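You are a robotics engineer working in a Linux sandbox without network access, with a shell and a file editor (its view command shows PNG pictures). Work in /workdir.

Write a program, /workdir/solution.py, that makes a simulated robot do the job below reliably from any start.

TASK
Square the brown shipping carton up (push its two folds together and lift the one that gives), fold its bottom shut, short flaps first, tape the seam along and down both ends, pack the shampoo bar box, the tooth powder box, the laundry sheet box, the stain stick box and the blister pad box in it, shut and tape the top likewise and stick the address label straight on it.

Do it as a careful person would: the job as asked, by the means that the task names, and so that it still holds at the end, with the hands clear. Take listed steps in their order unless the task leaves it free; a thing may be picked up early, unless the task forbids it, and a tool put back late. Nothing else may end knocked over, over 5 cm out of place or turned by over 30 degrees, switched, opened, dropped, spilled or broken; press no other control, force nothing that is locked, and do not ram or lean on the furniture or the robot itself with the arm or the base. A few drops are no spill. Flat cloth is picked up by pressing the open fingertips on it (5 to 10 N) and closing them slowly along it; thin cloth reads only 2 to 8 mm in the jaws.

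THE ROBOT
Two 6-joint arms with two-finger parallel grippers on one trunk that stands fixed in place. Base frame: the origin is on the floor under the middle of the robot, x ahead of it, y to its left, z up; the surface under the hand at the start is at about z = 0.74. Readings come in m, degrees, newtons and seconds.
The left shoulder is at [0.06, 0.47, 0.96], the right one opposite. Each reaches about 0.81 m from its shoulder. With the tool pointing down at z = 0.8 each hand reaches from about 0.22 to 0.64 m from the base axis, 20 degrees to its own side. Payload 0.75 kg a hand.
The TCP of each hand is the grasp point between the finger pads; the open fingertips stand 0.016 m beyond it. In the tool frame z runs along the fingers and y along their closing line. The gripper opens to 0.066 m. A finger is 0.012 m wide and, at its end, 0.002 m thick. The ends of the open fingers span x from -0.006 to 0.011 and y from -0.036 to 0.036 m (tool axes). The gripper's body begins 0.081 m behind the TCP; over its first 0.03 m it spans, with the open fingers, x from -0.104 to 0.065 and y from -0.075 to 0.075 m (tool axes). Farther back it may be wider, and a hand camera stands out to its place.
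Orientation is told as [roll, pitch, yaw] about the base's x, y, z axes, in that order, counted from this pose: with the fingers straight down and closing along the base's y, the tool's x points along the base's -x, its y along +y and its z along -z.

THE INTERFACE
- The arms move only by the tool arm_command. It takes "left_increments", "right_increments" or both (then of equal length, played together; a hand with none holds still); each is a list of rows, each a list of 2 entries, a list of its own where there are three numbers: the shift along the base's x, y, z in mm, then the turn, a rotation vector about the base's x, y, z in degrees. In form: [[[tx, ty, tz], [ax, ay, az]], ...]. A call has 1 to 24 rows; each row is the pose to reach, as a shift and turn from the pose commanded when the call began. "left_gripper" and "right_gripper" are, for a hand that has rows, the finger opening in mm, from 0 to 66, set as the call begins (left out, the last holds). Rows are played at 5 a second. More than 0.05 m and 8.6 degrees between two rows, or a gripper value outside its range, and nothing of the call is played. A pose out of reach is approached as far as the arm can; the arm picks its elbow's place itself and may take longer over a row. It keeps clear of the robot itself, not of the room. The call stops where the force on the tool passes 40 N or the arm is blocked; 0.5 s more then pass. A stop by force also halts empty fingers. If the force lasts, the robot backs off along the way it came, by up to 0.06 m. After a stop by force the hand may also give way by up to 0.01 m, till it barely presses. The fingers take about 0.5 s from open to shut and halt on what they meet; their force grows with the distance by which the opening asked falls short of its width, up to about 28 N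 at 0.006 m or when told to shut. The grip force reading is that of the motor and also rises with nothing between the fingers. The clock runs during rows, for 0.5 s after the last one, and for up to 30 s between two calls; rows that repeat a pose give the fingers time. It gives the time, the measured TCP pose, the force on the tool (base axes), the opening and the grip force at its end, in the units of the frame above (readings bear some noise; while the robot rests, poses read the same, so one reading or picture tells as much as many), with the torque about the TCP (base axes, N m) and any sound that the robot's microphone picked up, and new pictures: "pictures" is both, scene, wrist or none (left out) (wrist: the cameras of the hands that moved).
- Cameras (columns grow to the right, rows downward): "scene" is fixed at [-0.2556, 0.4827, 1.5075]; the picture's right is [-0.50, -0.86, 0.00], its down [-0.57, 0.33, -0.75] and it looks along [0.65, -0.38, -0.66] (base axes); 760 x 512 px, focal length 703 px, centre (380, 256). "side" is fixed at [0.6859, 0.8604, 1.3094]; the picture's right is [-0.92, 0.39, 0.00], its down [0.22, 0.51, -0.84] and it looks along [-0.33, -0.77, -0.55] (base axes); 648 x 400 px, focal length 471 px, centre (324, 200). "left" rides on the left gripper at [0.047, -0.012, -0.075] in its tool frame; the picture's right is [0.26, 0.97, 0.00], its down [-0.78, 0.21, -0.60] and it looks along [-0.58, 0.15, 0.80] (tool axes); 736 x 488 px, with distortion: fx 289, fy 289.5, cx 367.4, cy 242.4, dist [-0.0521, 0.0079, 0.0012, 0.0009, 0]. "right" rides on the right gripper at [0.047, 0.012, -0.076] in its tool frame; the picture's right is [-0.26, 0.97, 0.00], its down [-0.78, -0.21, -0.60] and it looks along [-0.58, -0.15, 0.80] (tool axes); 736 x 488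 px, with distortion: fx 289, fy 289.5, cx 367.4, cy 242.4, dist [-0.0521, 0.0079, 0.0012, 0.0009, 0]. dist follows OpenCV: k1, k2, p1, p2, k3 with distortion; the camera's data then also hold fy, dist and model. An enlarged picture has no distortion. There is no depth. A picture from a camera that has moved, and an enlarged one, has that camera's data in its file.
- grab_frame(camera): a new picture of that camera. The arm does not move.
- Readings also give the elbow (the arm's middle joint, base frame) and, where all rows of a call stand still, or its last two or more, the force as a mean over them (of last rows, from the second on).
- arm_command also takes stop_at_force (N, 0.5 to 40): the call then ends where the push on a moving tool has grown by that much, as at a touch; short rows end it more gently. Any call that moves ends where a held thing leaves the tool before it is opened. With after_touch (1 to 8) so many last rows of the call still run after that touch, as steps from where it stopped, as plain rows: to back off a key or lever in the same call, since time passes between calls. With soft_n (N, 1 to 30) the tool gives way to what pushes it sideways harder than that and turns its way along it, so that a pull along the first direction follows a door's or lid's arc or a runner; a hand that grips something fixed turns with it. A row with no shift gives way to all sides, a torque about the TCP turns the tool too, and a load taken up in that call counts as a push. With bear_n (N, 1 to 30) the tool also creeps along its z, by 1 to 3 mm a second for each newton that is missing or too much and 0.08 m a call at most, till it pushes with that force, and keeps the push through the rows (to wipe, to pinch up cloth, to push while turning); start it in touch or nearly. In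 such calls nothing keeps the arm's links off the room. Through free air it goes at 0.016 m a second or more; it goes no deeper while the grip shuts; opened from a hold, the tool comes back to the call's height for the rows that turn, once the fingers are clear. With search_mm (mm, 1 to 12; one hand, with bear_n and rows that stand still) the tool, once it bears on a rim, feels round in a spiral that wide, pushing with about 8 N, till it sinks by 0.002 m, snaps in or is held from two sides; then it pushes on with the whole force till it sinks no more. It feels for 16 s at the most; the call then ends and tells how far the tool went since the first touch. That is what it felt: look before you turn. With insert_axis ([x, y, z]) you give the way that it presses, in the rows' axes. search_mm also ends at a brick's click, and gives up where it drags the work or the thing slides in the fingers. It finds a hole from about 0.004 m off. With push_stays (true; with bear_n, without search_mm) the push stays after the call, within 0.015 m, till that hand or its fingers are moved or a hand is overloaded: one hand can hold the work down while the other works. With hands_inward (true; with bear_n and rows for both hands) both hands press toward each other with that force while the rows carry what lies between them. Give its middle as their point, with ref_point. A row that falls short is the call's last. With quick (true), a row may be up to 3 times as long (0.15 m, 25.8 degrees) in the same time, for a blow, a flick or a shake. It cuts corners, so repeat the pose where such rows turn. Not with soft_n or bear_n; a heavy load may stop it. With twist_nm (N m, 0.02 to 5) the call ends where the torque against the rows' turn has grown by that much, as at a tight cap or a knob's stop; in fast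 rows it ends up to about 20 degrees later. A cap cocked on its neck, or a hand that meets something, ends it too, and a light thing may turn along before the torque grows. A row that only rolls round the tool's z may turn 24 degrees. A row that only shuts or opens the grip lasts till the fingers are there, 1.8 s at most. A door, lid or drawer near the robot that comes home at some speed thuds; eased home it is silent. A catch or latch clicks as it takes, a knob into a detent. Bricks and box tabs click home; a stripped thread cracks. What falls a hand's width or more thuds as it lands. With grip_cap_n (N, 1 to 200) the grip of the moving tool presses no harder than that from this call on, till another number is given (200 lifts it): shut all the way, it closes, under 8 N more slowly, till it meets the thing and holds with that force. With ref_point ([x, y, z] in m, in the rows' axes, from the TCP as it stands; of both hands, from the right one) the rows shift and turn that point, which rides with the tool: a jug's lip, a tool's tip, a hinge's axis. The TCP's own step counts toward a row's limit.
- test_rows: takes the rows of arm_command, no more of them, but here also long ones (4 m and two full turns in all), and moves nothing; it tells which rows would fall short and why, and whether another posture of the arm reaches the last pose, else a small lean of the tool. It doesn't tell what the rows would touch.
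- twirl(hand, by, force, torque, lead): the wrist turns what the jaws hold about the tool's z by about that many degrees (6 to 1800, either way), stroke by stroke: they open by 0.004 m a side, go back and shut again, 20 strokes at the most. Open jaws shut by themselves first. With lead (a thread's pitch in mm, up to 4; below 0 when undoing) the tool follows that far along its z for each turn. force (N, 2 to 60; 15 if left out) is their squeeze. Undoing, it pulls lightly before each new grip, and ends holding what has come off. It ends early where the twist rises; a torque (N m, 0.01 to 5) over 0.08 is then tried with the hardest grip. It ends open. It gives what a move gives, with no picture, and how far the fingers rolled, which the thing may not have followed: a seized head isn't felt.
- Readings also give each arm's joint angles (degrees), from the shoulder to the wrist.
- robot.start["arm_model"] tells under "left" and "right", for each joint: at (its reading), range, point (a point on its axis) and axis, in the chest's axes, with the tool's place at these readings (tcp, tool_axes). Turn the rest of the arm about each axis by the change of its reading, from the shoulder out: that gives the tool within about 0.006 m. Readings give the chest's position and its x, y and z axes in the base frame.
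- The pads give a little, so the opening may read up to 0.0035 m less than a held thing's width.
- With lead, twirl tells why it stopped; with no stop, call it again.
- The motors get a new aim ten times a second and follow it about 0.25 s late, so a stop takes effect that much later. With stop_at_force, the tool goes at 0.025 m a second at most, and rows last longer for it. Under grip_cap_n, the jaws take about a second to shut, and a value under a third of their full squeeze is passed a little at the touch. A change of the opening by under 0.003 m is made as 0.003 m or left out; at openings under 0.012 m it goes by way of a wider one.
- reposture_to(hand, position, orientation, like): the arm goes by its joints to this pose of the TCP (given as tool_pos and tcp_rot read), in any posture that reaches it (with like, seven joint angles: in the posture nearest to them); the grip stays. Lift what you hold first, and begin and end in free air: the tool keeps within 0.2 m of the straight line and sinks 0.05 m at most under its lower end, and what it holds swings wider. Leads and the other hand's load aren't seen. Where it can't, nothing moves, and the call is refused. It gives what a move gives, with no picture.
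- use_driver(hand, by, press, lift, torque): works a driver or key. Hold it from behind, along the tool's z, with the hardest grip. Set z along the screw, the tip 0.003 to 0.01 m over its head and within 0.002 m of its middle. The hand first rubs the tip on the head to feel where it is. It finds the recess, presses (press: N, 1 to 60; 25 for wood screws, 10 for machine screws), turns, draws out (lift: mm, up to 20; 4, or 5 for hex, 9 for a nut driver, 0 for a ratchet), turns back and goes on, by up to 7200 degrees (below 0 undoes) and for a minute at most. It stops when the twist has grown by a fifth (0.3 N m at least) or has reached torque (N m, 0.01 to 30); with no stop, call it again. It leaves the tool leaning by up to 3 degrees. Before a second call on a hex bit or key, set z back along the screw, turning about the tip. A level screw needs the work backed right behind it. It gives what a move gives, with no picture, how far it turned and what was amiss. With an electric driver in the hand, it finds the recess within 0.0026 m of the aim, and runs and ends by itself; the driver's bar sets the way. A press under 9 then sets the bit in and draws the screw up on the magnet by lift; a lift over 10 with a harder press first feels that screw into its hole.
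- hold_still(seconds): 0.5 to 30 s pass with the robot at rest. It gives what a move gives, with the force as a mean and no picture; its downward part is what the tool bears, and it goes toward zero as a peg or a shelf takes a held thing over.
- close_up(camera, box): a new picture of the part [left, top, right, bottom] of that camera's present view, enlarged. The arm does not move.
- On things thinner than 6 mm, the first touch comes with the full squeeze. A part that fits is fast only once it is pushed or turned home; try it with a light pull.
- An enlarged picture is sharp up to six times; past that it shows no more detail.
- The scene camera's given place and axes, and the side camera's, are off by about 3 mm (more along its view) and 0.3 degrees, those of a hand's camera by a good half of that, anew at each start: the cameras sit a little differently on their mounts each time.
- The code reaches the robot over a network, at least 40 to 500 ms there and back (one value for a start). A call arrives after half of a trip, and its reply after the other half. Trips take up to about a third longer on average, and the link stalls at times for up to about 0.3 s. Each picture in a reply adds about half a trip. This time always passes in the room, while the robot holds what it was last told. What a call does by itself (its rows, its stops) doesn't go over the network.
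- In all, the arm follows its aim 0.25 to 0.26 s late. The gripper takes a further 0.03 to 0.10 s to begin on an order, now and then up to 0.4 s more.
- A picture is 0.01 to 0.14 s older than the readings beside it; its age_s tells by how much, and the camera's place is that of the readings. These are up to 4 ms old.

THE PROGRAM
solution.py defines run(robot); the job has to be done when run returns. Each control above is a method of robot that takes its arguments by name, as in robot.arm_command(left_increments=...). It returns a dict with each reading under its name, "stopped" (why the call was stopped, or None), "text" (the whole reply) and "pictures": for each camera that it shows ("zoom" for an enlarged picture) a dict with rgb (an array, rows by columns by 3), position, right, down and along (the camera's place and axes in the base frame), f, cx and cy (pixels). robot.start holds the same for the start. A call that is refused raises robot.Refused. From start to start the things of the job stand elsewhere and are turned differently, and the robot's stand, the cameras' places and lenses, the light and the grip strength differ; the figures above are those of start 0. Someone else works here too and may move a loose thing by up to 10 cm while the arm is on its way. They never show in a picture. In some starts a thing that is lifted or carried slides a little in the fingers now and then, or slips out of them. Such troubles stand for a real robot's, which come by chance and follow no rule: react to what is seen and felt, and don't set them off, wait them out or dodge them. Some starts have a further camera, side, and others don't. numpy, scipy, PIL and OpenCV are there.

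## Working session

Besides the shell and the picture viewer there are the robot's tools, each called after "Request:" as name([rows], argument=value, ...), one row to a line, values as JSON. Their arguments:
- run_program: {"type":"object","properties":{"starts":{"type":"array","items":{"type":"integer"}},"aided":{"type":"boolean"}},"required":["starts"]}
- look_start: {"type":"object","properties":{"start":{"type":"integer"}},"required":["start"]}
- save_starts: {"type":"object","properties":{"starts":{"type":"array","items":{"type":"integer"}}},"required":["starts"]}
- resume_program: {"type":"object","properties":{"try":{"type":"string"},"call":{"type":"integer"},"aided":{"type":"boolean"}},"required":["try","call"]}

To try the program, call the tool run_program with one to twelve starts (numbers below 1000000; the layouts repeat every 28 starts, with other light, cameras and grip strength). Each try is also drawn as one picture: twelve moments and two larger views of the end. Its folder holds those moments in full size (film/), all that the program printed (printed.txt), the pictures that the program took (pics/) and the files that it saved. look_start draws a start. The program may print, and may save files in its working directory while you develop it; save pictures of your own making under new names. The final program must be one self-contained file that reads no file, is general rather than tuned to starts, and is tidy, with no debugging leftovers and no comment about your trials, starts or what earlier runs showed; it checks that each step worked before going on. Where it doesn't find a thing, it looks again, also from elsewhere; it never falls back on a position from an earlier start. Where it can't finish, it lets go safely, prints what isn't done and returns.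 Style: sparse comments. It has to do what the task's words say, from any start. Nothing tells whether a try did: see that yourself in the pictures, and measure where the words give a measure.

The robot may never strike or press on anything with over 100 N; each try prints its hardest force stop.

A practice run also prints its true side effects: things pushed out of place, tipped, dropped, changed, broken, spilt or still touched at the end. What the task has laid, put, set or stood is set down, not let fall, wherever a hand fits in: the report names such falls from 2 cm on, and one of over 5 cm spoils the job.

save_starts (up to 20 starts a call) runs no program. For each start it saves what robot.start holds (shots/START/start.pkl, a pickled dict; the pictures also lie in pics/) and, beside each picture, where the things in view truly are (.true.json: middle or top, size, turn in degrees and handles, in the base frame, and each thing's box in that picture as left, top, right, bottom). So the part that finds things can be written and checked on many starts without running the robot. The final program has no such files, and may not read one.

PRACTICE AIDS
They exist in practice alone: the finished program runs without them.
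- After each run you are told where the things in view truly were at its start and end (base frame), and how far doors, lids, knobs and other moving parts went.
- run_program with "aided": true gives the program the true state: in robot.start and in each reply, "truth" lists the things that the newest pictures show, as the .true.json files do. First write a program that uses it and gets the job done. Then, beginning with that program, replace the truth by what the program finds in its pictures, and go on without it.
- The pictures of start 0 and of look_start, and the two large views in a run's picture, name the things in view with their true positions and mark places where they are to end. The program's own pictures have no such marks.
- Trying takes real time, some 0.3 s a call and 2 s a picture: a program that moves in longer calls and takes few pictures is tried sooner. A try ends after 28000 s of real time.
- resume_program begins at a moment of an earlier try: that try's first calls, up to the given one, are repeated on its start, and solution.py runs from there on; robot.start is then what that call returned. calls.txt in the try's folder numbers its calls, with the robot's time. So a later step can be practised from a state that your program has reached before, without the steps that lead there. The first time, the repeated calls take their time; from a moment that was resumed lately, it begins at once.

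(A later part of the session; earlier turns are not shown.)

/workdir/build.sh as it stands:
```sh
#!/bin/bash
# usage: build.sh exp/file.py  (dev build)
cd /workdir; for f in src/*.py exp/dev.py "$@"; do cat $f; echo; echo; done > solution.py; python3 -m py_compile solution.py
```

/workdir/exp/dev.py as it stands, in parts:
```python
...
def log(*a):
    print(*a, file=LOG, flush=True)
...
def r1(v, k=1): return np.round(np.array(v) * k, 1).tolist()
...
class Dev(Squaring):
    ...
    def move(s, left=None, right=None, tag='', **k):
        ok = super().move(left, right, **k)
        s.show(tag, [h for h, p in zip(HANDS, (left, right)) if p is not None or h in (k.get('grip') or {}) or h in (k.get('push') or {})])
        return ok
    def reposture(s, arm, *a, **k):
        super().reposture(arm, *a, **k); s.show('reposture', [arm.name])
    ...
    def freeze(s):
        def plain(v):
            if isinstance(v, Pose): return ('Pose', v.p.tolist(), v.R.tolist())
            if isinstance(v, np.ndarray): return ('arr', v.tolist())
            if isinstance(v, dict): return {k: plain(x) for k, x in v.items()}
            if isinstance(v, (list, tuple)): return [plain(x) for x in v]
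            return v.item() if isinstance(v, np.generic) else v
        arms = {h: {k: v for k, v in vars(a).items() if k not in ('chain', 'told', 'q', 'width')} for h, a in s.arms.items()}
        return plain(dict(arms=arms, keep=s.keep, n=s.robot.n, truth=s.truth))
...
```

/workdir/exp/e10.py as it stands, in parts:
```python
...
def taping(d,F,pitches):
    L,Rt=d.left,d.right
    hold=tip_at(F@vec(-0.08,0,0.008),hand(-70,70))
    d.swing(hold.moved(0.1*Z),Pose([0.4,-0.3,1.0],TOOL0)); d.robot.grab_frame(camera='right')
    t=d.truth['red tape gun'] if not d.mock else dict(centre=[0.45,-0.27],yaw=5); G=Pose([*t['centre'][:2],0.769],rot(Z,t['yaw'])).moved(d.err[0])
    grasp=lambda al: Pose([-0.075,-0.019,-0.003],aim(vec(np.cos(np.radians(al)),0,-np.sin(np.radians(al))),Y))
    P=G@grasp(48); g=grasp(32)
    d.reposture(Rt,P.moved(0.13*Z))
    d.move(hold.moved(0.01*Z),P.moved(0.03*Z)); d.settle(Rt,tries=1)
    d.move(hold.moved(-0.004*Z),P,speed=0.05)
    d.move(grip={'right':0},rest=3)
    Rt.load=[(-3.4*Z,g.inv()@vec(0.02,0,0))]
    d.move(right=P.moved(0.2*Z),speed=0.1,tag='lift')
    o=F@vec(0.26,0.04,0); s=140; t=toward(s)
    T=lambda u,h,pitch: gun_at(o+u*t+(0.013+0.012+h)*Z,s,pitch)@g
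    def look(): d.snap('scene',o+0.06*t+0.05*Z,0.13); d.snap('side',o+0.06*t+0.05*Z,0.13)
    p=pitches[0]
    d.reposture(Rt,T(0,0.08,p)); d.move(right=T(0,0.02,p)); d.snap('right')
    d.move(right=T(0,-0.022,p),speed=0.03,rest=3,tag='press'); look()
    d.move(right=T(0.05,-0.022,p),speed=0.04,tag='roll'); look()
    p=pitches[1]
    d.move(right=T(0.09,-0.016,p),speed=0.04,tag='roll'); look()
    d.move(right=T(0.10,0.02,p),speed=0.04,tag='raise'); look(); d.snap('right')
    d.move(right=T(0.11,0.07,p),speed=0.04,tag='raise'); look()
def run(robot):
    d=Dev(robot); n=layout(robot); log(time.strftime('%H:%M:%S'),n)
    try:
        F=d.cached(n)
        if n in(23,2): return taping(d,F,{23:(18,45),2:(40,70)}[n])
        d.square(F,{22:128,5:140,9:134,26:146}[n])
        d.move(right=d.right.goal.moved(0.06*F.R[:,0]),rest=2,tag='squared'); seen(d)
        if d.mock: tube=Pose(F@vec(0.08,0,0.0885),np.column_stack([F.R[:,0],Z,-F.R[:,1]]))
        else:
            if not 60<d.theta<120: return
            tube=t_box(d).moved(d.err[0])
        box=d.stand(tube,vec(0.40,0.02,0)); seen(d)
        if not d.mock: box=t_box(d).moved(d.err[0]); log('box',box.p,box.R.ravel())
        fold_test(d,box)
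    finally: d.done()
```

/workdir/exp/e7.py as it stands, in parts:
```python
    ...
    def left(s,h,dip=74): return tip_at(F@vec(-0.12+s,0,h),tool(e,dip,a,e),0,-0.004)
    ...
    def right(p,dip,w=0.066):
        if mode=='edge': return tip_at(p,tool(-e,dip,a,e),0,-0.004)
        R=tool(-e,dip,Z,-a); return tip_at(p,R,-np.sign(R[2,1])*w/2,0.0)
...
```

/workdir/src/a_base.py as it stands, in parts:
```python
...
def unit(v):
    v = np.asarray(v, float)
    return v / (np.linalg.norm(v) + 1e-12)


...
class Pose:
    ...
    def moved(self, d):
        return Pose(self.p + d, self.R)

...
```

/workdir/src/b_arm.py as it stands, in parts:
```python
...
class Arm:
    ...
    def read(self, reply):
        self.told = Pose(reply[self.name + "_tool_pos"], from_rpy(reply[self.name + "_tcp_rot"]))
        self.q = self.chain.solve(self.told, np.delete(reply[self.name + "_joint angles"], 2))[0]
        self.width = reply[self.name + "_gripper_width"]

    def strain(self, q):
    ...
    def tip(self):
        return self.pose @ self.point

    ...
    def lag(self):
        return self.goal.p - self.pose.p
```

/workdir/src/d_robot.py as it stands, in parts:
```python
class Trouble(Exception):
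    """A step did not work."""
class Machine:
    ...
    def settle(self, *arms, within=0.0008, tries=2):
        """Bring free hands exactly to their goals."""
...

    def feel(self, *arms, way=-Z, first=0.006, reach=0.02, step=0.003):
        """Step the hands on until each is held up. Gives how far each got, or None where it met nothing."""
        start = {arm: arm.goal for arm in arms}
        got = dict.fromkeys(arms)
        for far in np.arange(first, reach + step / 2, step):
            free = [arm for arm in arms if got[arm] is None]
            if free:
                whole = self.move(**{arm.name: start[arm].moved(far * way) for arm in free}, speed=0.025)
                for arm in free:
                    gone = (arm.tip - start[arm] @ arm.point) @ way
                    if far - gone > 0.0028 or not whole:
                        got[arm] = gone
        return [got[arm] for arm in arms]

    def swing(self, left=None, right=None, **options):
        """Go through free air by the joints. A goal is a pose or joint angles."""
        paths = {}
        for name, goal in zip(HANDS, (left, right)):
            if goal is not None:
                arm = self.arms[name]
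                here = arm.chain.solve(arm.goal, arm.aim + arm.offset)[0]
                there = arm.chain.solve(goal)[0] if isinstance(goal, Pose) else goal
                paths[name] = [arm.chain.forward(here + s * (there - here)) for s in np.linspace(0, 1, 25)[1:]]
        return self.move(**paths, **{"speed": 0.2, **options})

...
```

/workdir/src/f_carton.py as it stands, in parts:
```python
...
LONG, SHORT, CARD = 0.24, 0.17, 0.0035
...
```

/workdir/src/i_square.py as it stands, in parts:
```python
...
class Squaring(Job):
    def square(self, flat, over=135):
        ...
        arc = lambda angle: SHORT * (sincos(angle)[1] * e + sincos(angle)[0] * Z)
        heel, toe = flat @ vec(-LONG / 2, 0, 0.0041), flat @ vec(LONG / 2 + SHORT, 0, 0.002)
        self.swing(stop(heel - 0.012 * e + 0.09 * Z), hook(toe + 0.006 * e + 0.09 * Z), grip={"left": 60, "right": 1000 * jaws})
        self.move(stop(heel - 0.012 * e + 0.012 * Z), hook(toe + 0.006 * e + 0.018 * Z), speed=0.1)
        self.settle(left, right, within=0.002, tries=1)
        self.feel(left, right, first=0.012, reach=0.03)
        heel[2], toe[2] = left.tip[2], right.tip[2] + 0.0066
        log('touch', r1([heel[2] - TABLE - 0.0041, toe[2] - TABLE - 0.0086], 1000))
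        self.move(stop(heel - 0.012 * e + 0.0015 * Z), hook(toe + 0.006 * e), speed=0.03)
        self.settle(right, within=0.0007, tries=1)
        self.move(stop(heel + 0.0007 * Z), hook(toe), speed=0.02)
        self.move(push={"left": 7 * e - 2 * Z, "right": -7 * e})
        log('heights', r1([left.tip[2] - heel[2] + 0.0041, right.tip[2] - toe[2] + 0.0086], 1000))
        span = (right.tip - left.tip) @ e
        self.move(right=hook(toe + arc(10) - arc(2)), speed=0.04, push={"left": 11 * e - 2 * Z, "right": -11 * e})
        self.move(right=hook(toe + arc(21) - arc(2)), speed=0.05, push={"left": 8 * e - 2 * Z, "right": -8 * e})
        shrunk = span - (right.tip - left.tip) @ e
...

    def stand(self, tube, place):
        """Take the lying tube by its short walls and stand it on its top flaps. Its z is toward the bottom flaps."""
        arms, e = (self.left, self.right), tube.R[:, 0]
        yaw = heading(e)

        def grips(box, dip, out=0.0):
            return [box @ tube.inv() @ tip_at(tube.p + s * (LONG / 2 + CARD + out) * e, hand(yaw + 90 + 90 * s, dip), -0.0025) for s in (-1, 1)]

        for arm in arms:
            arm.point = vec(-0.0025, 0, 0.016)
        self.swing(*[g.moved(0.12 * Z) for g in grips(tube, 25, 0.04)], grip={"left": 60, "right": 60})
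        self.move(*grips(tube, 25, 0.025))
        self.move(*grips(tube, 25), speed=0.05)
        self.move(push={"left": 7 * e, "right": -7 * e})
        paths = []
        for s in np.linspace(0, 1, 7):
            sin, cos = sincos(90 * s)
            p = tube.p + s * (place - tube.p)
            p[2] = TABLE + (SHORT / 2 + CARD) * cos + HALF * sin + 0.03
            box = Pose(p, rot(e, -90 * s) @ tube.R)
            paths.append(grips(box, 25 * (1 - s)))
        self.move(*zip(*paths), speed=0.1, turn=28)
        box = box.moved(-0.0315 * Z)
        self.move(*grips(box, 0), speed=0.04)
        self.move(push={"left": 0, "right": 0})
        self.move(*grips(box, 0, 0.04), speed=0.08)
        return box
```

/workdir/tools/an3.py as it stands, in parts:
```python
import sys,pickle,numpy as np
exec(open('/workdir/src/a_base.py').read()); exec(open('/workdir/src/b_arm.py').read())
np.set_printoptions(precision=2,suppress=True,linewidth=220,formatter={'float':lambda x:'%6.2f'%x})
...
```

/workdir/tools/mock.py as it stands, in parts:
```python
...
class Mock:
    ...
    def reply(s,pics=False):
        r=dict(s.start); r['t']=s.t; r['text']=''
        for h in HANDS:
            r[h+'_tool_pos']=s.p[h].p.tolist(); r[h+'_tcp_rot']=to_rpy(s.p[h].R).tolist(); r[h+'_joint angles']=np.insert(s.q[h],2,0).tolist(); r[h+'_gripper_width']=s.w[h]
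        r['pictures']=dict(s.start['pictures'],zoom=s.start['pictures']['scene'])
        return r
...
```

```bash
cd /workdir; ls -t view | head -50; ls runs; cat tools/d_gun.py | head -40; cat tools/layouts2.py
```

```text
m.png
m0.png
m1.png
003_start7
004_start8
005_start0
006_start0
007_start3
008_start12
008_start23
009_start11
009_start12
010_start11
010_start12
011_start11
012_start11
012_start22
012_start23
012_start9
013_start11
013_start12
013_start23
013_start9
014_start12
014_start15
014_start23
014_start9
015_start2
015_start22
015_start26
015_start5
016_start0
017_start12
017_start21
017_start5
017_start9
018_start12
018_start22
018_start5
018_start9
019_start22
020_start2
020_start22
020_start23
020_start26
020_start5
020_start9
exec(open('/workdir/tools/lib.py').read())
st=start(0); ch=Arm('right',st).chain
ROLLER=vec(0.1415,-0.0505,0)
def grasp(al,flip,gx=-0.065):
    z=vec(np.cos(np.radians(al)),0,-np.sin(np.radians(al)))
    return Pose([gx,-0.019,0],aim(z,-Y if flip else Y))
def gun_at(p,s,lean):
    t=toward(s); R=np.column_stack([-Z,-t,np.cross(Z,t)]); R=rot(np.cross(Z,t),lean)@R
    return Pose(p-R@ROLLER,R)
def path(c,s,top):
    t=toward(s); P=lambda u,z:vec(c[0],c[1],top+z)+u*t
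    K=[(P(-.137,-.05),-10),(P(-.137,0),-5),(P(-.12,.012),0),(P(0,.012),25),(P(.12,.012),50),(P(.137,0),55),(P(.137,-.05),60),(P(.137,-.05),30)]
    G=[gun_at(p,s,l) for p,l in K]
    return [a.blend(b,u) for a,b in zip(G,G[1:]) for u in (0,.33,.67)]+[G[-1]]
def run(poses,branch):
    q,m=ch.solve(poses[0])
    if branch: q=q.copy(); q[3]=wrap(q[3]+180); q[5]=wrap(q[5]+180); q[4]*=-1
    Q=[];M=[]
    for P in poses: q,m=ch.solve(P,q); Q.append(q); M.append(min(m,abs(q[4])-5))
    return np.array(Q),min(M)
if __name__=='__main__':
  for al in (45,):
    for flip in (0,1):
        g=grasp(al,flip); print('alpha',al,'flip',flip)
        for x,y,yaw in ((.52,-.24,10),(.46,-.54,12),(.42,-.34,10),(.49,-.17,23)):
            print('   pick',[ (np.round(r[0][0]).astype(int).tolist(),round(r[1])) for r in (run([Pose([x,y,.769],rot(Z,yaw))@g],b) for b in(0,1))])
        for c in ((.42,0),(.42,-.1),(.36,-.05)):
            out=[]
            for s in range(-180,180,30):
                best=max((min(run([G@g for G in path(c,s,top)],b)[1] for top in(.85,.93)),b) for b in(0,1))
                out.append('%d:%d%s'%(s,best[0],'*'*best[1]) if best[0]>-20 else '')
            print('  ',c,' '.join(out))
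import json,pickle,glob,numpy as np
for s in range(28):
    th={}
    for f in glob.glob(f'shots/{s}/pics/*.true.json'):
        for t in json.load(open(f))['things']: th[t['name']]=t
    st=pickle.load(open(f'shots/{s}/start.pkl','rb'))
    def g(n):
        t=th.get(n)
        return '-' if t is None else '%.2f,%.2f,%d'%(*t.get('centre',t.get('top'))[:2],t['yaw'])
    print(s,'cart',g('brown shipping carton'),'in',g('brown shipping carton inside'),'lab',g('address label'),'gun',g('red tape gun'),'|',*[g(n+' box') for n in('shampoo bar','tooth powder','laundry sheet','stain stick','blister pad')], st['chest position'], st['arm_model']['left']['point'][1])
    for n in th:
        if not any(k in n for k in('carton','box','label','gun')): print('   other',th[n])
    if s==10: print(th['red tape gun'])
```

```bash
cd /workdir; ls runs/016_start0/pics runs/015_start22/pics runs/014_start23/pics | head -70; python tools/layouts2.py | cut -c1-200
```

```text
runs/014_start23/pics:
000_left.json
000_left.png
000_right.json
000_right.png
000_scene.json
000_scene.png
000_side.json
000_side.png
002_left.json
002_left.png
003_right.json
003_right.png
006_left.json
006_left.png
007_right.json
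007_right.png
009_left.json
009_left.png
010_right.json
010_right.png
014_left.json
014_left.png
015_right.json
015_right.png
028_right.json
028_right.png
033_zoom.json
033_zoom.png
034_zoom.json
034_zoom.png
036_zoom.json
036_zoom.png
037_zoom.json
037_zoom.png
039_zoom.json
039_zoom.png
042_zoom.json
042_zoom.png
044_zoom.json
044_zoom.png
045_zoom.json
045_zoom.png
047_zoom.json
047_zoom.png
050_zoom.json
050_zoom.png
051_zoom.json
051_zoom.png

runs/015_start22/pics:
000_left.json
000_left.png
000_right.json
000_right.png
000_scene.json
000_scene.png
000_side.json
000_side.png
002_left.json
002_left.png
003_right.json
003_right.png
006_left.json
006_left.png
007_right.json
007_right.png
009_left.json
009_left.png
010_right.json
0 cart 0.45,0.08,-99 in 0.41,0.09,-99 lab 0.52,-0.45,-78 gun - | 0.27,0.30,-28 0.38,0.28,-41 0.29,0.47,-89 0.49,0.27,-157 0.45,0.44,-33 [0.0, 0.0001, 0.96] [0.06, 0.47, 0.0]
1 cart 0.32,-0.01,-84 in 0.28,-0.01,-84 lab 0.60,-0.46,-121 gun - | 0.30,0.20,100 0.36,0.37,18 0.51,0.34,149 0.24,0.33,-129 0.56,0.14,-24 [-0.0001, -0.0, 0.9599] [0.06, 0.47, 0.0]
2 cart 0.35,0.09,-91 in 0.31,0.10,-91 lab 0.47,-0.44,-114 gun - | 0.27,0.51,117 0.45,0.50,-16 0.39,0.30,-120 0.58,0.13,-32 0.54,0.40,-84 [0.0002, -0.0001, 0.9599] [0.06, 0.47, 0.0]
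3 cart 0.45,0.06,-90 in 0.41,0.06,-90 lab 0.56,-0.48,-90 gun - | 0.35,0.23,-109 0.53,0.41,-146 0.35,0.42,-60 0.68,0.29,-68 0.68,0.18,-123 [-0.0, -0.0001, 0.9599] [0.06, 0.47, 0.0]
4 cart 0.45,0.06,-90 in 0.41,0.06,-90 lab 0.56,-0.48,-90 gun - | 0.35,0.21,-172 0.34,0.33,2 0.43,0.35,-107 0.54,0.24,175 0.66,0.20,-173 [0.0, 0.0001, 0.96] [0.06, 0.47, 0.0]
5 cart 0.36,0.04,-93 in 0.32,0.04,-93 lab 0.63,-0.49,-102 gun - | 0.39,0.43,-22 0.27,0.45,14 0.36,0.31,123 0.64,0.08,31 0.55,0.20,-8 [0.0002, 0.0, 0.9597] [0.06, 0.47, 0.0]
6 cart 0.49,0.00,-115 in 0.45,0.02,-115 lab 0.47,-0.58,-62 gun - | 0.57,0.21,-156 0.32,0.42,122 0.28,0.14,169 0.57,0.35,71 0.41,0.30,90 [-0.0, -0.0, 0.96] [0.06, 0.47, 0.0]
7 cart - in 0.33,-0.01,10 lab 0.44,-0.46,-128 gun - | 0.35,0.50,-129 0.27,0.27,21 0.39,0.35,-87 0.47,0.29,-97 0.51,0.46,89 [-0.0, -0.0001, 0.96] [0.06, 0.47, 0.0]
8 cart 0.44,0.15,-113 in 0.40,0.17,-113 lab 0.47,-0.41,-109 gun - | 0.27,0.35,-158 0.36,0.50,77 0.47,0.39,-105 0.63,0.14,-147 0.57,0.44,-170 [0.0, 0.0, 0.96] [0.06, 0.47, 0.0]
9 cart 0.45,0.09,-94 in 0.40,0.10,-94 lab 0.54,-0.46,-97 gun - | 0.37,0.38,-178 0.51,0.36,-23 0.60,0.47,5 0.55,0.56,-170 0.73,0.31,-6 [0.0001, 0.0, 0.96] [0.06, 0.47, 0.0]
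10 cart 0.45,0.20,-91 in 0.41,0.21,-91 lab 0.50,-0.35,-122 gun 0.49,-0.16,17 | 0.41,0.45,90 0.31,0.41,48 0.52,0.57,-46 0.65,0.42,-125 0.55,0.44,-83 [0.0001, -0.0001, 0.96] [0.06, 0.47, 0.0]
{'name': 'red tape gun', 'centre': [0.491, -0.158, 0.769], 'size': [0.307, 0.125, 0.058], 'yaw': 17.0, 'tilt': 0, 'foot_top_z': [0.74, 0.798], 'handles': [[0.406, -0.201, 0.769]]}
11 cart 0.50,0.15,-90 in 0.46,0.15,-90 lab 0.61,-0.38,-90 gun 0.52,-0.24,10 | 0.36,0.34,88 0.38,0.53,-56 0.48,0.38,-88 0.60,0.41,93 0.73,0.41,-45 [-0.0, 0.0001, 0.9602] [0.06, 0.47, 0.0]
12 cart 0.46,0.10,-92 in 0.42,0.10,-92 lab 0.61,-0.43,-90 gun - | 0.57,0.35,-37 0.42,0.40,-170 0.71,0.35,110 0.66,0.18,49 0.61,0.45,-45 [0.0, -0.0, 0.96] [0.06, 0.47, 0.0]
13 cart 0.40,-0.13,-59 in 0.36,-0.16,-59 lab 0.68,-0.55,-89 gun 0.46,-0.54,12 | 0.32,0.05,86 0.43,0.08,149 0.46,0.38,138 0.53,0.17,-19 0.66,-0.16,-106 [0.0, 0.0001, 0.9601] [0.06, 0.47, 0.0]
14 cart 0.37,0.06,-94 in 0.33,0.06,-94 lab 0.50,-0.50,-112 gun - | 0.43,0.24,29 0.24,0.39,-124 0.60,0.07,-116 0.42,0.42,128 0.58,0.26,100 [0.0, -0.0, 0.9599] [0.06, 0.47, 0.0]
15 cart 0.44,0.22,-89 in 0.39,0.22,-89 lab 0.68,-0.31,-81 gun - | 0.63,0.49,-11 0.49,0.57,104 0.38,0.47,158 0.65,0.15,90 0.70,0.35,129 [0.0, -0.0, 0.9601] [0.06, 0.47, 0.0]
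16 cart 0.39,0.21,-78 in 0.34,0.20,-78 lab 0.47,-0.35,-79 gun - | 0.26,0.38,-14 0.36,0.59,81 0.48,0.54,62 0.37,0.47,58 0.60,0.23,137 [-0.0002, -0.0001, 0.96] [0.06, 0.47, 0.0]
17 cart 0.29,0.07,-90 in 0.25,0.07,-90 lab 0.53,-0.46,-69 gun - | 0.39,0.48,154 0.26,0.48,-83 0.32,0.31,-169 0.58,0.35,-153 0.56,0.07,-122 [-0.0002, -0.0001, 0.9601] [0.06, 0.47, 0.0]
18 cart 0.38,0.01,-64 in 0.34,-0.01,-64 lab 0.55,-0.49,-86 gun - | 0.35,0.30,-47 0.35,0.44,129 0.48,0.44,-145 0.48,0.27,171 0.62,0.26,-43 [-0.0001, 0.0001, 0.9602] [0.06, 0.47, 0.0]
19 cart 0.50,0.20,-87 in 0.45,0.19,-87 lab 0.54,-0.40,-77 gun - | 0.44,0.38,-67 0.46,0.59,-41 0.70,0.46,101 0.71,0.18,-135 0.59,0.40,-60 [-0.0002, 0.0002, 0.9601] [0.06, 0.47, 0.0]
20 cart 0.45,0.15,-79 in 0.40,0.15,-79 lab 0.39,-0.39,-116 gun - | 0.38,0.40,177 0.28,0.37,128 0.40,0.50,143 0.68,0.21,96 0.62,0.36,-146 [0.0003, 0.0001, 0.9602] [0.06, 0.47, 0.0]
21 cart 0.43,0.18,-86 in 0.39,0.18,-86 lab 0.64,-0.37,-74 gun - | 0.39,0.42,-93 0.41,0.58,-131 0.57,0.41,-89 0.69,0.47,-165 0.70,0.26,68 [0.0001, -0.0001, 0.96] [0.06, 0.47, 0.0]
22 cart 0.40,0.04,-86 in 0.36,0.04,-86 lab 0.56,-0.48,-90 gun - | 0.34,0.30,49 0.33,0.45,85 0.43,0.28,-88 0.67,0.17,108 0.57,0.31,-175 [-0.0, 0.0001, 0.96] [0.06, 0.47, 0.0]
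23 cart 0.49,0.14,-91 in 0.45,0.14,-91 lab 0.43,-0.47,-82 gun 0.44,-0.28,-3 | 0.30,0.20,-110 0.34,0.46,-67 0.44,0.52,105 0.64,0.31,14 0.39,0.32,166 [-0.0001, -0.0, 0.96] [0.06, 0.47, 0.0]
24 cart 0.40,0.06,-90 in 0.36,0.06,-90 lab 0.51,-0.48,-90 gun 0.42,-0.34,10 | 0.27,0.31,33 0.50,0.24,34 0.58,0.37,-21 0.44,0.41,2 0.60,-0.06,166 [0.0001, -0.0, 0.9598] [0.06, 0.47, 0.0]
25 cart 0.45,0.15,-90 in 0.41,0.15,-90 lab 0.56,-0.38,-90 gun - | 0.41,0.39,78 0.63,0.40,109 0.67,0.18,175 0.62,0.05,87 0.68,0.30,-1 [0.0001, 0.0, 0.9598] [0.06, 0.47, 0.0]
26 cart 0.42,0.14,-96 in 0.38,0.15,-96 lab 0.65,-0.30,-75 gun - | 0.50,0.54,-27 0.39,0.50,83 0.30,0.35,-26 0.45,0.38,-91 0.56,0.41,50 [-0.0001, 0.0001, 0.96] [0.06, 0.47, 0.0]
27 cart 0.42,0.16,-113 in 0.38,0.18,-113 lab 0.45,-0.39,-83 gun 0.49,-0.17,23 | 0.47,0.63,33 0.33,0.61,56 0.29,0.40,141 0.52,0.40,-81 0.52,0.54,-90 [0.0001, 0.0001, 0.9602] [0.06, 0.47, 0.0]
```

```bash
cd /workdir; python tools/mont.py view/m.png 3 0.66 runs/014_start23/pics/028_right.png runs/014_start23/pics/0{33,34,36,37,39}_zoom.png; cat tools/mont.py
```

```text
import sys,cv2,numpy as np
def mont(files,out,cols=2,scale=1.0,labels=None):
    ims=[cv2.imread(f) if isinstance(f,str) else f for f in files]
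    ims=[cv2.resize(i,None,fx=scale,fy=scale,interpolation=cv2.INTER_AREA if scale<1 else cv2.INTER_CUBIC) for i in ims]
    h=max(i.shape[0] for i in ims);w=max(i.shape[1] for i in ims)
    rows=(len(ims)+cols-1)//cols
    M=np.zeros((rows*h,cols*w,3),np.uint8)
    for k,i in enumerate(ims):
        r,c=divmod(k,cols);M[r*h:r*h+i.shape[0],c*w:c*w+i.shape[1]]=i
        lab=labels[k] if labels else (files[k].split('/')[-1] if isinstance(files[k],str) else str(k))
        cv2.putText(M,lab,(c*w+4,r*h+14),0,0.45,(0,0,255),1)
    cv2.imwrite(out,M)
if __name__=='__main__':
    mont(sys.argv[4:],sys.argv[1],int(sys.argv[2]),float(sys.argv[3]))
```

View /workdir/view/m.png

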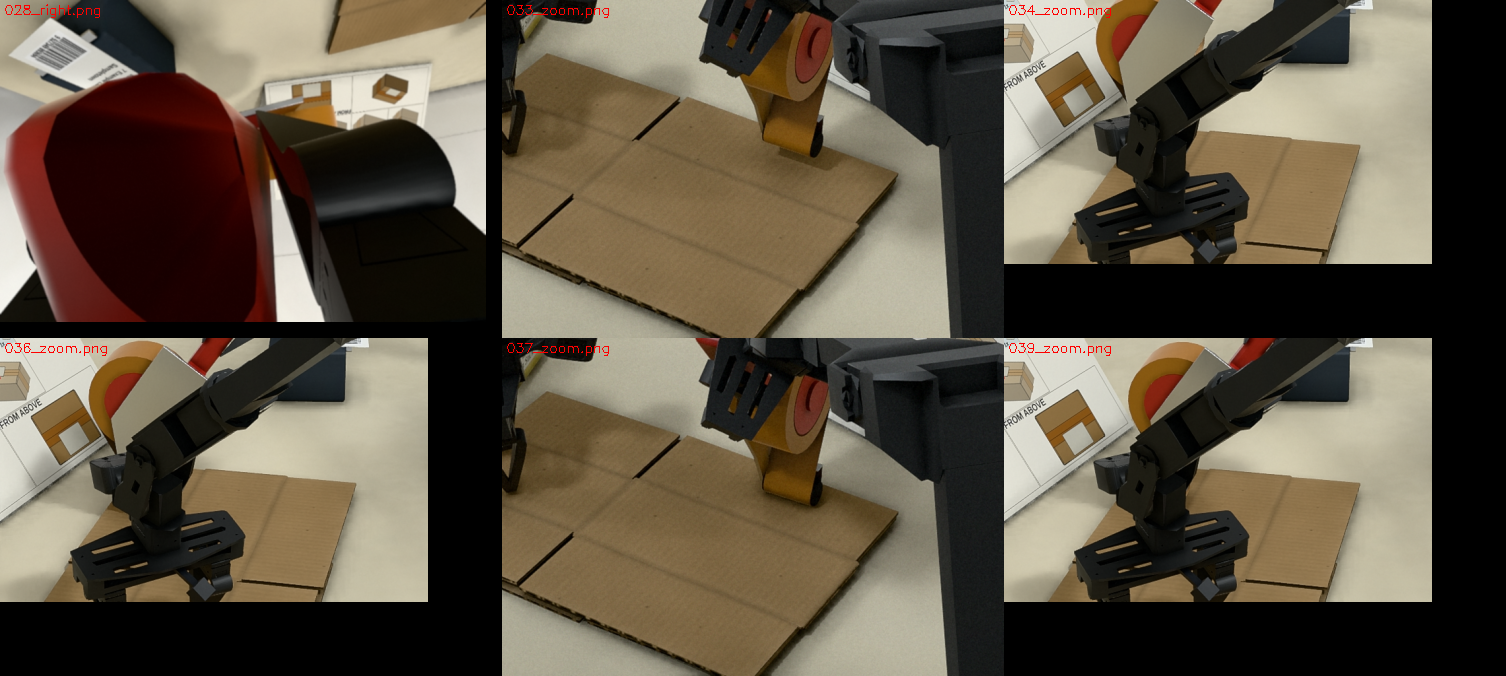

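```bash
cd /workdir; ls runs/016_start0/pics runs/005_start0/pics runs/006_start0/pics runs/003_start7/pics runs/004_start8/pics runs/007_start3/pics | grep -v json | tr '\n' ' '; ls pics | grep -v json| tr '\n' ' '
```

```text
runs/003_start7/pics: 000_left.png 000_right.png 000_scene.png 000_side.png 001_zoom.png 002_zoom.png 003_zoom.png 004_zoom.png 005_zoom.png  runs/004_start8/pics: 000_left.png 000_right.png 000_scene.png 000_side.png 001_zoom.png 002_zoom.png 003_zoom.png 004_zoom.png 005_right.png 007_right.png 007_scene.png 008_right.png  runs/005_start0/pics: 000_left.png 000_right.png 000_scene.png 000_side.png 011_zoom.png 012_zoom.png 015_side.png 017_side.png 020_side.png 022_side.png 024_side.png 026_side.png 027_zoom.png 028_zoom.png  runs/006_start0/pics: 000_left.png 000_right.png 000_scene.png 000_side.png 007_side.png 009_side.png 011_side.png 013_side.png 014_zoom.png 017_scene.png 019_scene.png 021_scene.png 023_scene.png 025_scene.png 027_scene.png 029_scene.png 031_scene.png 033_scene.png 035_scene.png 037_scene.png 038_side.png  runs/007_start3/pics: 000_left.png 000_right.png 000_scene.png 000_side.png 006_zoom.png 007_zoom.png 010_scene.png 011_scene.png 012_scene.png 013_zoom.png 014_zoom.png  runs/016_start0/pics: 000_left.png 000_right.png 000_scene.png 000_side.png 002_zoom.png 003_zoom.png 006_zoom.png 007_zoom.png 
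```

```bash
cd /workdir; python tools/mont.py view/m.png 2 1.0 runs/016_start0/pics/00{2,3,6,7}_zoom.png runs/004_start8/pics/00{7,8}_right.png
```

```text
(no output)
```

View /workdir/view/m.png

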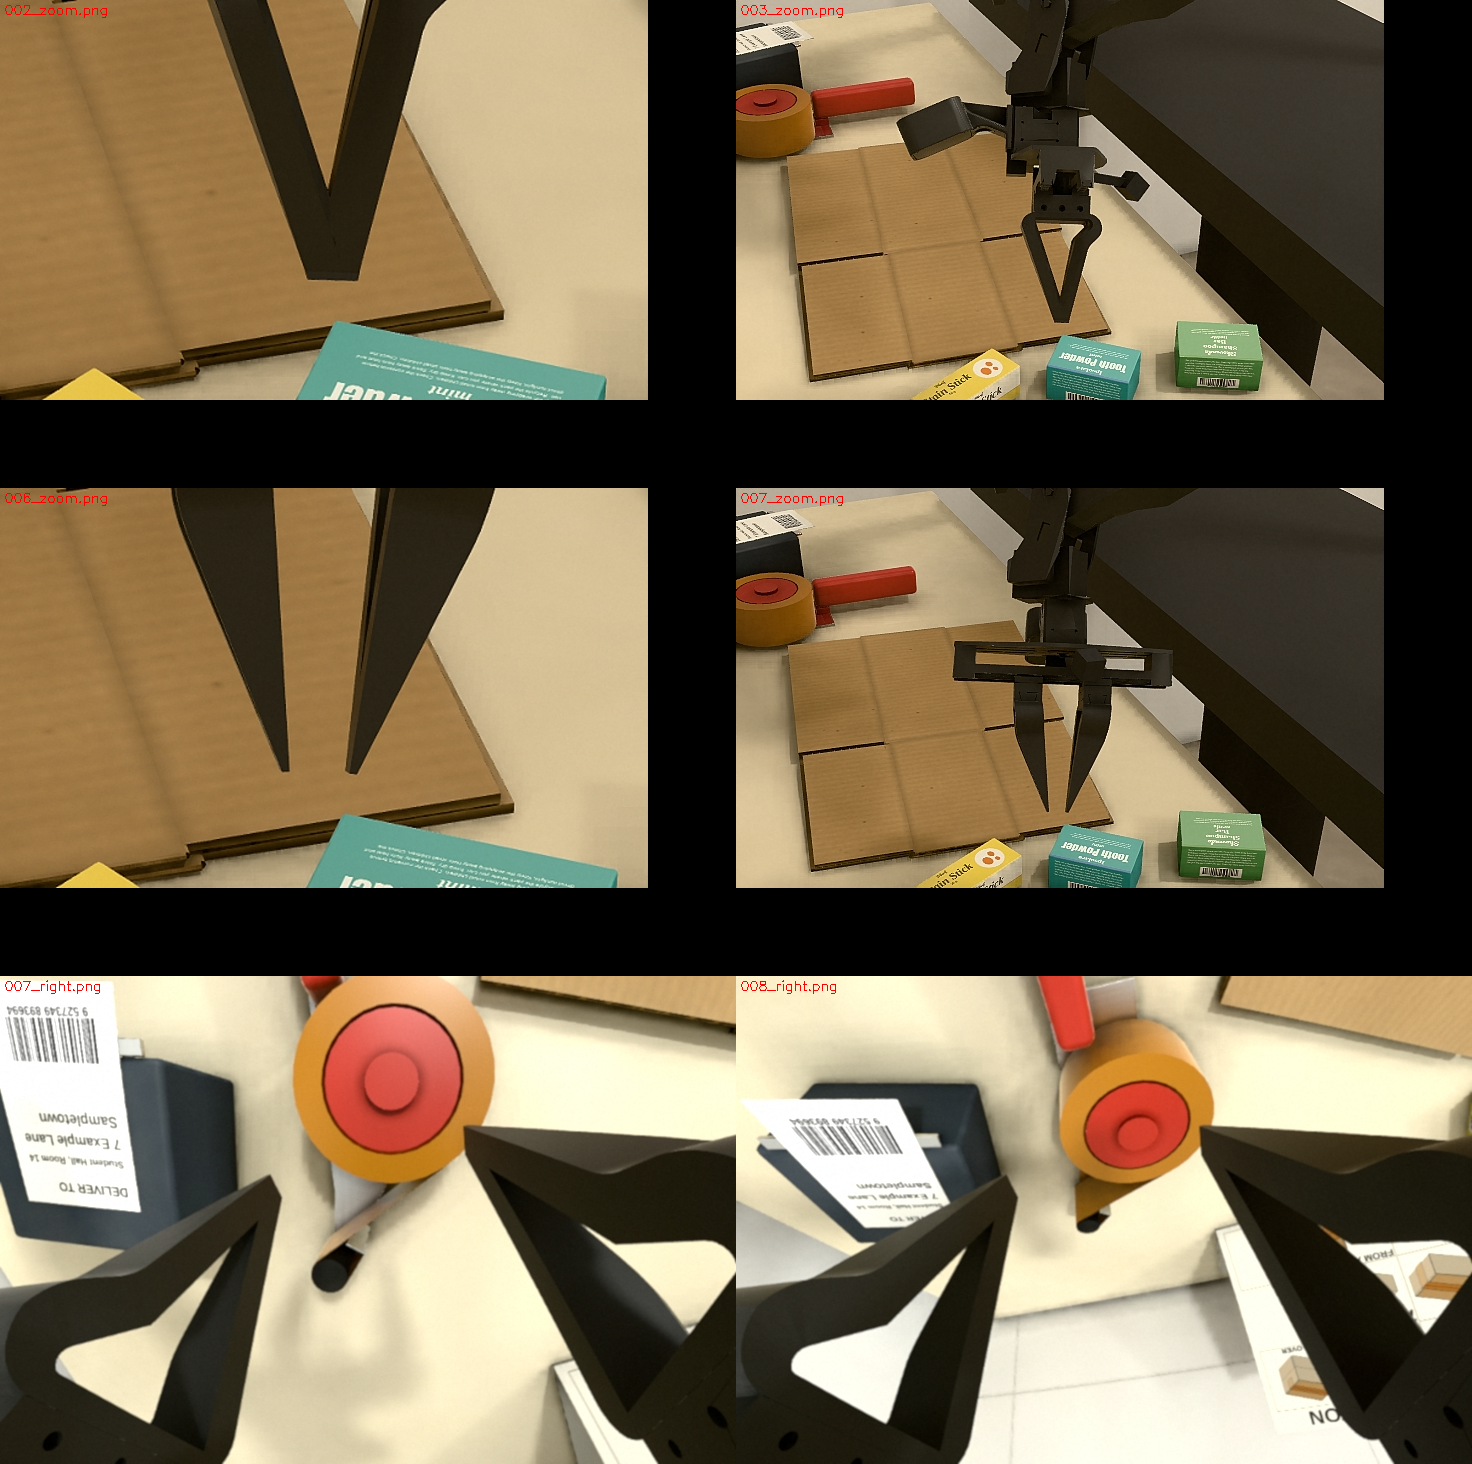

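```bash
cd /workdir; python - <<'E'
import re
p='src/d_robot.py'; s=open(p).read()
old=s[s.index('    def feel('):s.index('    def swing(')]
new='''    def feel(self, *arms, way=-Z, first=0.006, reach=0.02, step=0.003):
        """Step the hands on until each is held up. Gives how far each got, or None where it met nothing."""
        start = {arm: (arm.goal, arm.tip) for arm in arms}
        got = dict.fromkeys(arms)
        for far in np.arange(first, reach + step / 2, step):
            free = [arm for arm in arms if got[arm] is None]
            if free:
                whole = self.move(**{arm.name: start[arm][0].moved(far * way) for arm in free}, speed=0.025)
                for arm in free:
                    gone = (arm.tip - start[arm][1]) @ way
                    if far - gone > 0.0025 or not whole:
                        got[arm] = gone
        return [got[arm] for arm in arms]

'''
s=s.replace(old,new); open(p,'w').write(s)
p='src/b_arm.py'; s=open(p).read()
s=s.replace('''        self.width = reply[self.name + "_gripper_width"]
''','''        self.width, self.force = reply[self.name + "_gripper_width"], np.array(reply[self.name + "_ft_force"], float)
''')
open(p,'w').write(s)
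p='exp/dev.py'; s=open(p).read()
s=s.replace("('chain', 'told', 'q', 'width')","('chain', 'told', 'q', 'width', 'force')")
open(p,'w').write(s)
p='src/i_square.py'; s=open(p).read()
old=s[s.index('        self.move(stop(heel - 0.012 * e + 0.0015'):s.index('    def stand(')]
new='''        for rise, force in ((0, 13), (-0.001, 16), (0.001, 16)):
            self.move(stop(heel - 0.012 * e + 0.0015 * Z), hook(toe + 0.006 * e + rise * Z), speed=0.04)
            self.settle(right, within=0.0007, tries=1)
            self.move(stop(heel + 0.0005 * Z), hook(toe + rise * Z), speed=0.02)
            self.move(push={"left": 7 * e - 2 * Z, "right": -7 * e})
            log('heights', r1([left.tip[2] - heel[2] + 0.0041, right.tip[2] - toe[2] + 0.0086], 1000))
            span = (right.tip - left.tip) @ e
            self.move(right=hook(toe + arc(10) - arc(2)), speed=0.04, push={"left": force * e - 2 * Z, "right": -force * e})
            self.move(right=hook(toe + arc(21) - arc(2)), speed=0.05, push={"left": 8 * e - 2 * Z, "right": -8 * e})
            shrunk = span - (right.tip - left.tip) @ e
            log('shrunk', r1(shrunk, 1000))
            if 0.007 < shrunk < 0.02 or self.mock:
                break
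            self.move(right=hook(toe + 0.002 * Z), speed=0.06, push={"left": 2 * e, "right": -2 * e})
            self.move(push={"left": 0, "right": 0})
        else:
            raise Trouble("the carton did not open")
        shift = ((left.tip - heel) @ e) * e
        heel, pivot = heel + shift + 0.0007 * Z, toe + shift - arc(2)
        slid = lambda angle: min(0.13, (arc(21) - arc(angle)) @ e) * e
        for angles, force in ((np.linspace(21, 45, 5), 4), (np.linspace(45, 84, 7), 3)):
            line = unit(pivot + arc(angles[-1]) - heel)
            self.move([stop(heel + slid(t), np.interp(t, [50, 84], [66, 58])) for t in angles[1:]],
                      [hook(pivot + slid(t) + arc(t), np.interp(t, [21, 84], [76, 70])) for t in angles[1:]],
                      speed=0.07, push={"left": force * e, "right": -force * line})
        angle = np.degrees(np.arccos((SHORT + (right.tip - left.tip) @ e - span) / SHORT))
        log('angle', r1(angle))
        self.move(push={"right": -2 * e})
        self.feel(right, first=0.003, reach=0.015)
        depth = -right.lag[2]
        pivot = right.tip - arc(angle) - 0.006 * Z
        self.move([left.goal], [hook(pivot + arc(angle), 70)], speed=0.03)
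        away = left.goal.moved(-0.02 * e + 0.003 * Z)
        self.move(away, speed=0.04, push={"left": 0})
        self.move(away.moved(-0.22 * away.R[:, 2]))
        for t0, t1 in ((angle, 100), (100, 115), (115, over)):
            self.move(right=[hook(pivot + arc(t), 70) for t in np.linspace(t0, t1, 5)[1:]], speed=0.06)
        self.move(right=[hook(pivot + arc(t) * (1 + (over - t) / 500), 70) for t in np.linspace(over, 95, 7)[1:]], speed=0.06, push={"right": 0})
        self.move(right=right.goal.moved(0.03 * Z + 0.03 * e))

'''
s=s.replace(old,new); open(p,'w').write(s)
p='exp/e10.py'; s=open(p).read()
s=s.replace("d.reposture(Rt,T(0,0.08,p)); d.move","d.swing(right=T(0,0.1,p)); d.move")
s=s.replace("if n in(23,2): return taping(d,F,{23:(18,45),2:(40,70)}[n])","if n in(23,2,26): return taping(d,F,{23:(18,45),2:(40,70),26:(28,100)}[n])")
s=s.replace("{22:128,5:140,9:134,26:146}","{22:128,5:140,9:134,21:146,12:137}")
open(p,'w').write(s)
E
./build.sh exp/e10.py; python tools/mock.py 22 5 9 21 12 23 2 26 2>&1 | tail -30
```

```text
start 22 calls 63 t 97
start 5 calls 63 t 98
call 57 row 4 left ['limit 0 q=[ 32.  51.  14.  28.  95. 124.]']
start 9 calls 63 t 98
call 28 row 3 right ['limit 0 q=[51. 68. 14. 13. 83. 45.]']
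call 29 row 0 right ['limit 0 q=[53. 68. 14. 13. 80. 46.]']
start 21 calls 61 t 97
start 12 calls 62 t 97
start 23 calls 28 t 38
start 2 calls 28 t 38
call 16 row 0 right ['platform']
call 19 row 22 right ['limit -1 q=[  52.   12.   99.   -8.   32. -176.]']
call 20 row 0 right ['limit -11 q=[  48.   12.   98.    4.   33. -186.]']
call 23 row 0 right ['limit -24 q=[  41.   12.   95.   20.   39. -199.]']
call 27 row 0 right ['limit -19 q=[  43.   10.   91.   17.   44. -194.]']
start 26 calls 29 t 42
```

```bash
cd /workdir; sed -i 's/26:(28,100)/26:(5,25)/' exp/e10.py; ./build.sh exp/e10.py; python tools/mock.py 26 2>&1 | tail -30
```

```text
call 11 row 0 right ['platform']
call 13 row 0 right ['platform']
call 16 row 0 right ['table 0.732', 'platform']
call 19 row 0 right ['limit 1 q=[  94.   69.   54.  -82.   94. -139.]', 'platform']
start 26 calls 28 t 38
```

```bash
cd /workdir; sed -i 's/26:(5,25)/26:(28,12)/' exp/e10.py; ./build.sh exp/e10.py; python tools/mock.py 26 2>&1 | tail -30; cat tools/mock.py
```

```text
call 16 row 0 right ['platform']
call 19 row 0 right ['platform']
call 22 row 0 right ['platform']
call 26 row 0 right ['platform']
start 26 calls 28 t 38
"""Kinematic dry run of solution.py: python3 tools/mock.py START"""
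import sys,pickle,json,glob,os,numpy as np
src=open('/workdir/solution.py').read()
os.makedirs('/tmp/mock',exist_ok=True); os.chdir('/tmp/mock')
G={'__name__':'sol'}; exec(compile(src,'solution.py','exec'),G)
Pose,Chain,from_rpy,to_rpy,from_rotvec,HANDS=[G[k] for k in 'Pose Chain from_rpy to_rpy from_rotvec HANDS'.split()]
class Mock:
    mock=True
    class Refused(Exception): pass
    def __init__(s,n):
        s.start=pickle.load(open(f'/workdir/shots/{n}/start.pkl','rb'))
        th={}
        for f in glob.glob(f'/workdir/shots/{n}/pics/*.true.json'):
            for t in json.load(open(f))['things']: th[t['name']]=t
        if os.path.exists('/workdir/tools/guns.json'):
            g=json.load(open('/workdir/tools/guns.json')).get(str(n))
            if g: th['red tape gun']=g
        s.start['truth']=list(th.values())
        s.ch={h:Chain(s.start['arm_model'][h],np.array([0,0,.96])) for h in HANDS}
        s.q={h:s.ch[h].at.copy() for h in HANDS}; s.p={h:G['Arm'](h,s.start).sent for h in HANDS}
        s.w={h:0.066 for h in HANDS}; s.t=0; s.n=0
    def reply(s,pics=False):
        r=dict(s.start); r['t']=s.t; r['text']=''
        for h in HANDS:
            r[h+'_tool_pos']=s.p[h].p.tolist(); r[h+'_tcp_rot']=to_rpy(s.p[h].R).tolist(); r[h+'_joint angles']=np.insert(s.q[h],2,0).tolist(); r[h+'_gripper_width']=s.w[h]
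        r['pictures']=dict(s.start['pictures'],zoom=s.start['pictures']['scene'])
        return r
    def check(s,h,p,q,m,k):
        msg=[]
        if m<1: msg.append('limit %.0f q=%s'%(m,np.round(q)))
        if np.abs(q-s.q[h]).max()>25: msg.append('jump %s->%s'%(np.round(s.q[h]),np.round(q)))
        body=p@np.array([[x,y,z] for x,z in((-0.03,-0.081),(0.03,-0.081),(0.03,-0.13),(-0.03,-0.13)) for y in(-0.075,0.075)]+[[-0.104,y,z] for y in(-0.03,0.03) for z in(-0.081,-0.13)]+[[0.065,0,-0.081],[0.04,0,-0.2],[-0.04,0,-0.2],[0,0.04,-0.2],[0,-0.04,-0.2]])
        if body[:,2].min()<0.745: msg.append('table %.3f'%body[:,2].min())
        if ((body[:,0]<0.185)&(body[:,2]<0.845)).any(): msg.append('platform')
        if msg and (s.n,h) not in s.said: s.said.add((s.n,h)); print('call',s.n,'row',k,h,msg)
    said=set()
    def arm_command(s,**a):
        s.n+=1
        for h in HANDS:
            rows=a.get(h+'_increments')
            if rows is None: continue
            assert 1<=len(rows)<=24
            c=s.p[h]
            for k,(d,r) in enumerate(rows):
                p=Pose(c.p+np.array(d)/1000,from_rotvec(r)@c.R)
                g=s.p[h].gap(p)
                assert a.get('quick') or (g[0]<0.0501 and g[1]<24.1),(s.n,g)
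                q,m=s.ch[h].solve(p,s.q[h]); s.check(h,p,q,m,k); s.q[h]=q; s.p[h]=p
            if a.get(h+'_gripper') is not None: s.w[h]=a[h+'_gripper']/1000
            n=len(rows)
        s.t+=0.2*n+0.7
        return s.reply()
    def reposture_to(s,hand,position,orientation,like=None):
        s.n+=1; p=Pose(position,from_rpy(orientation))
        q,m=s.ch[hand].solve(p,None if like is None else np.delete(like,2)); s.q[hand]=q; s.check(hand,p,q,m,0); s.p[hand]=p; s.t+=3
        return s.reply()
    def grab_frame(s,**a): s.n+=1; return s.reply()
    def close_up(s,**a): s.n+=1; return s.reply()
    def hold_still(s,seconds): s.n+=1; s.t+=seconds; return s.reply()
for n in sys.argv[1:]:
    m=Mock(int(n)); m.said=set(); G['run'](m); print('start',n,'calls',m.n,'t %.0f'%m.t)
```

```bash
cd /workdir; sed -i 's/26:(28,12)/26:(28,18)/; s/o=F@vec(0.26,0.04,0); s=140/o=F@vec(0.26,0.075,0); s=140/' exp/e10.py; ./build.sh exp/e10.py; python tools/mock.py 26 23 2 2>&1 | tail -30
```

```text
call 19 row 0 right ['platform']
call 22 row 0 right ['platform']
start 26 calls 28 t 37
start 23 calls 28 t 38
start 2 calls 28 t 38
```

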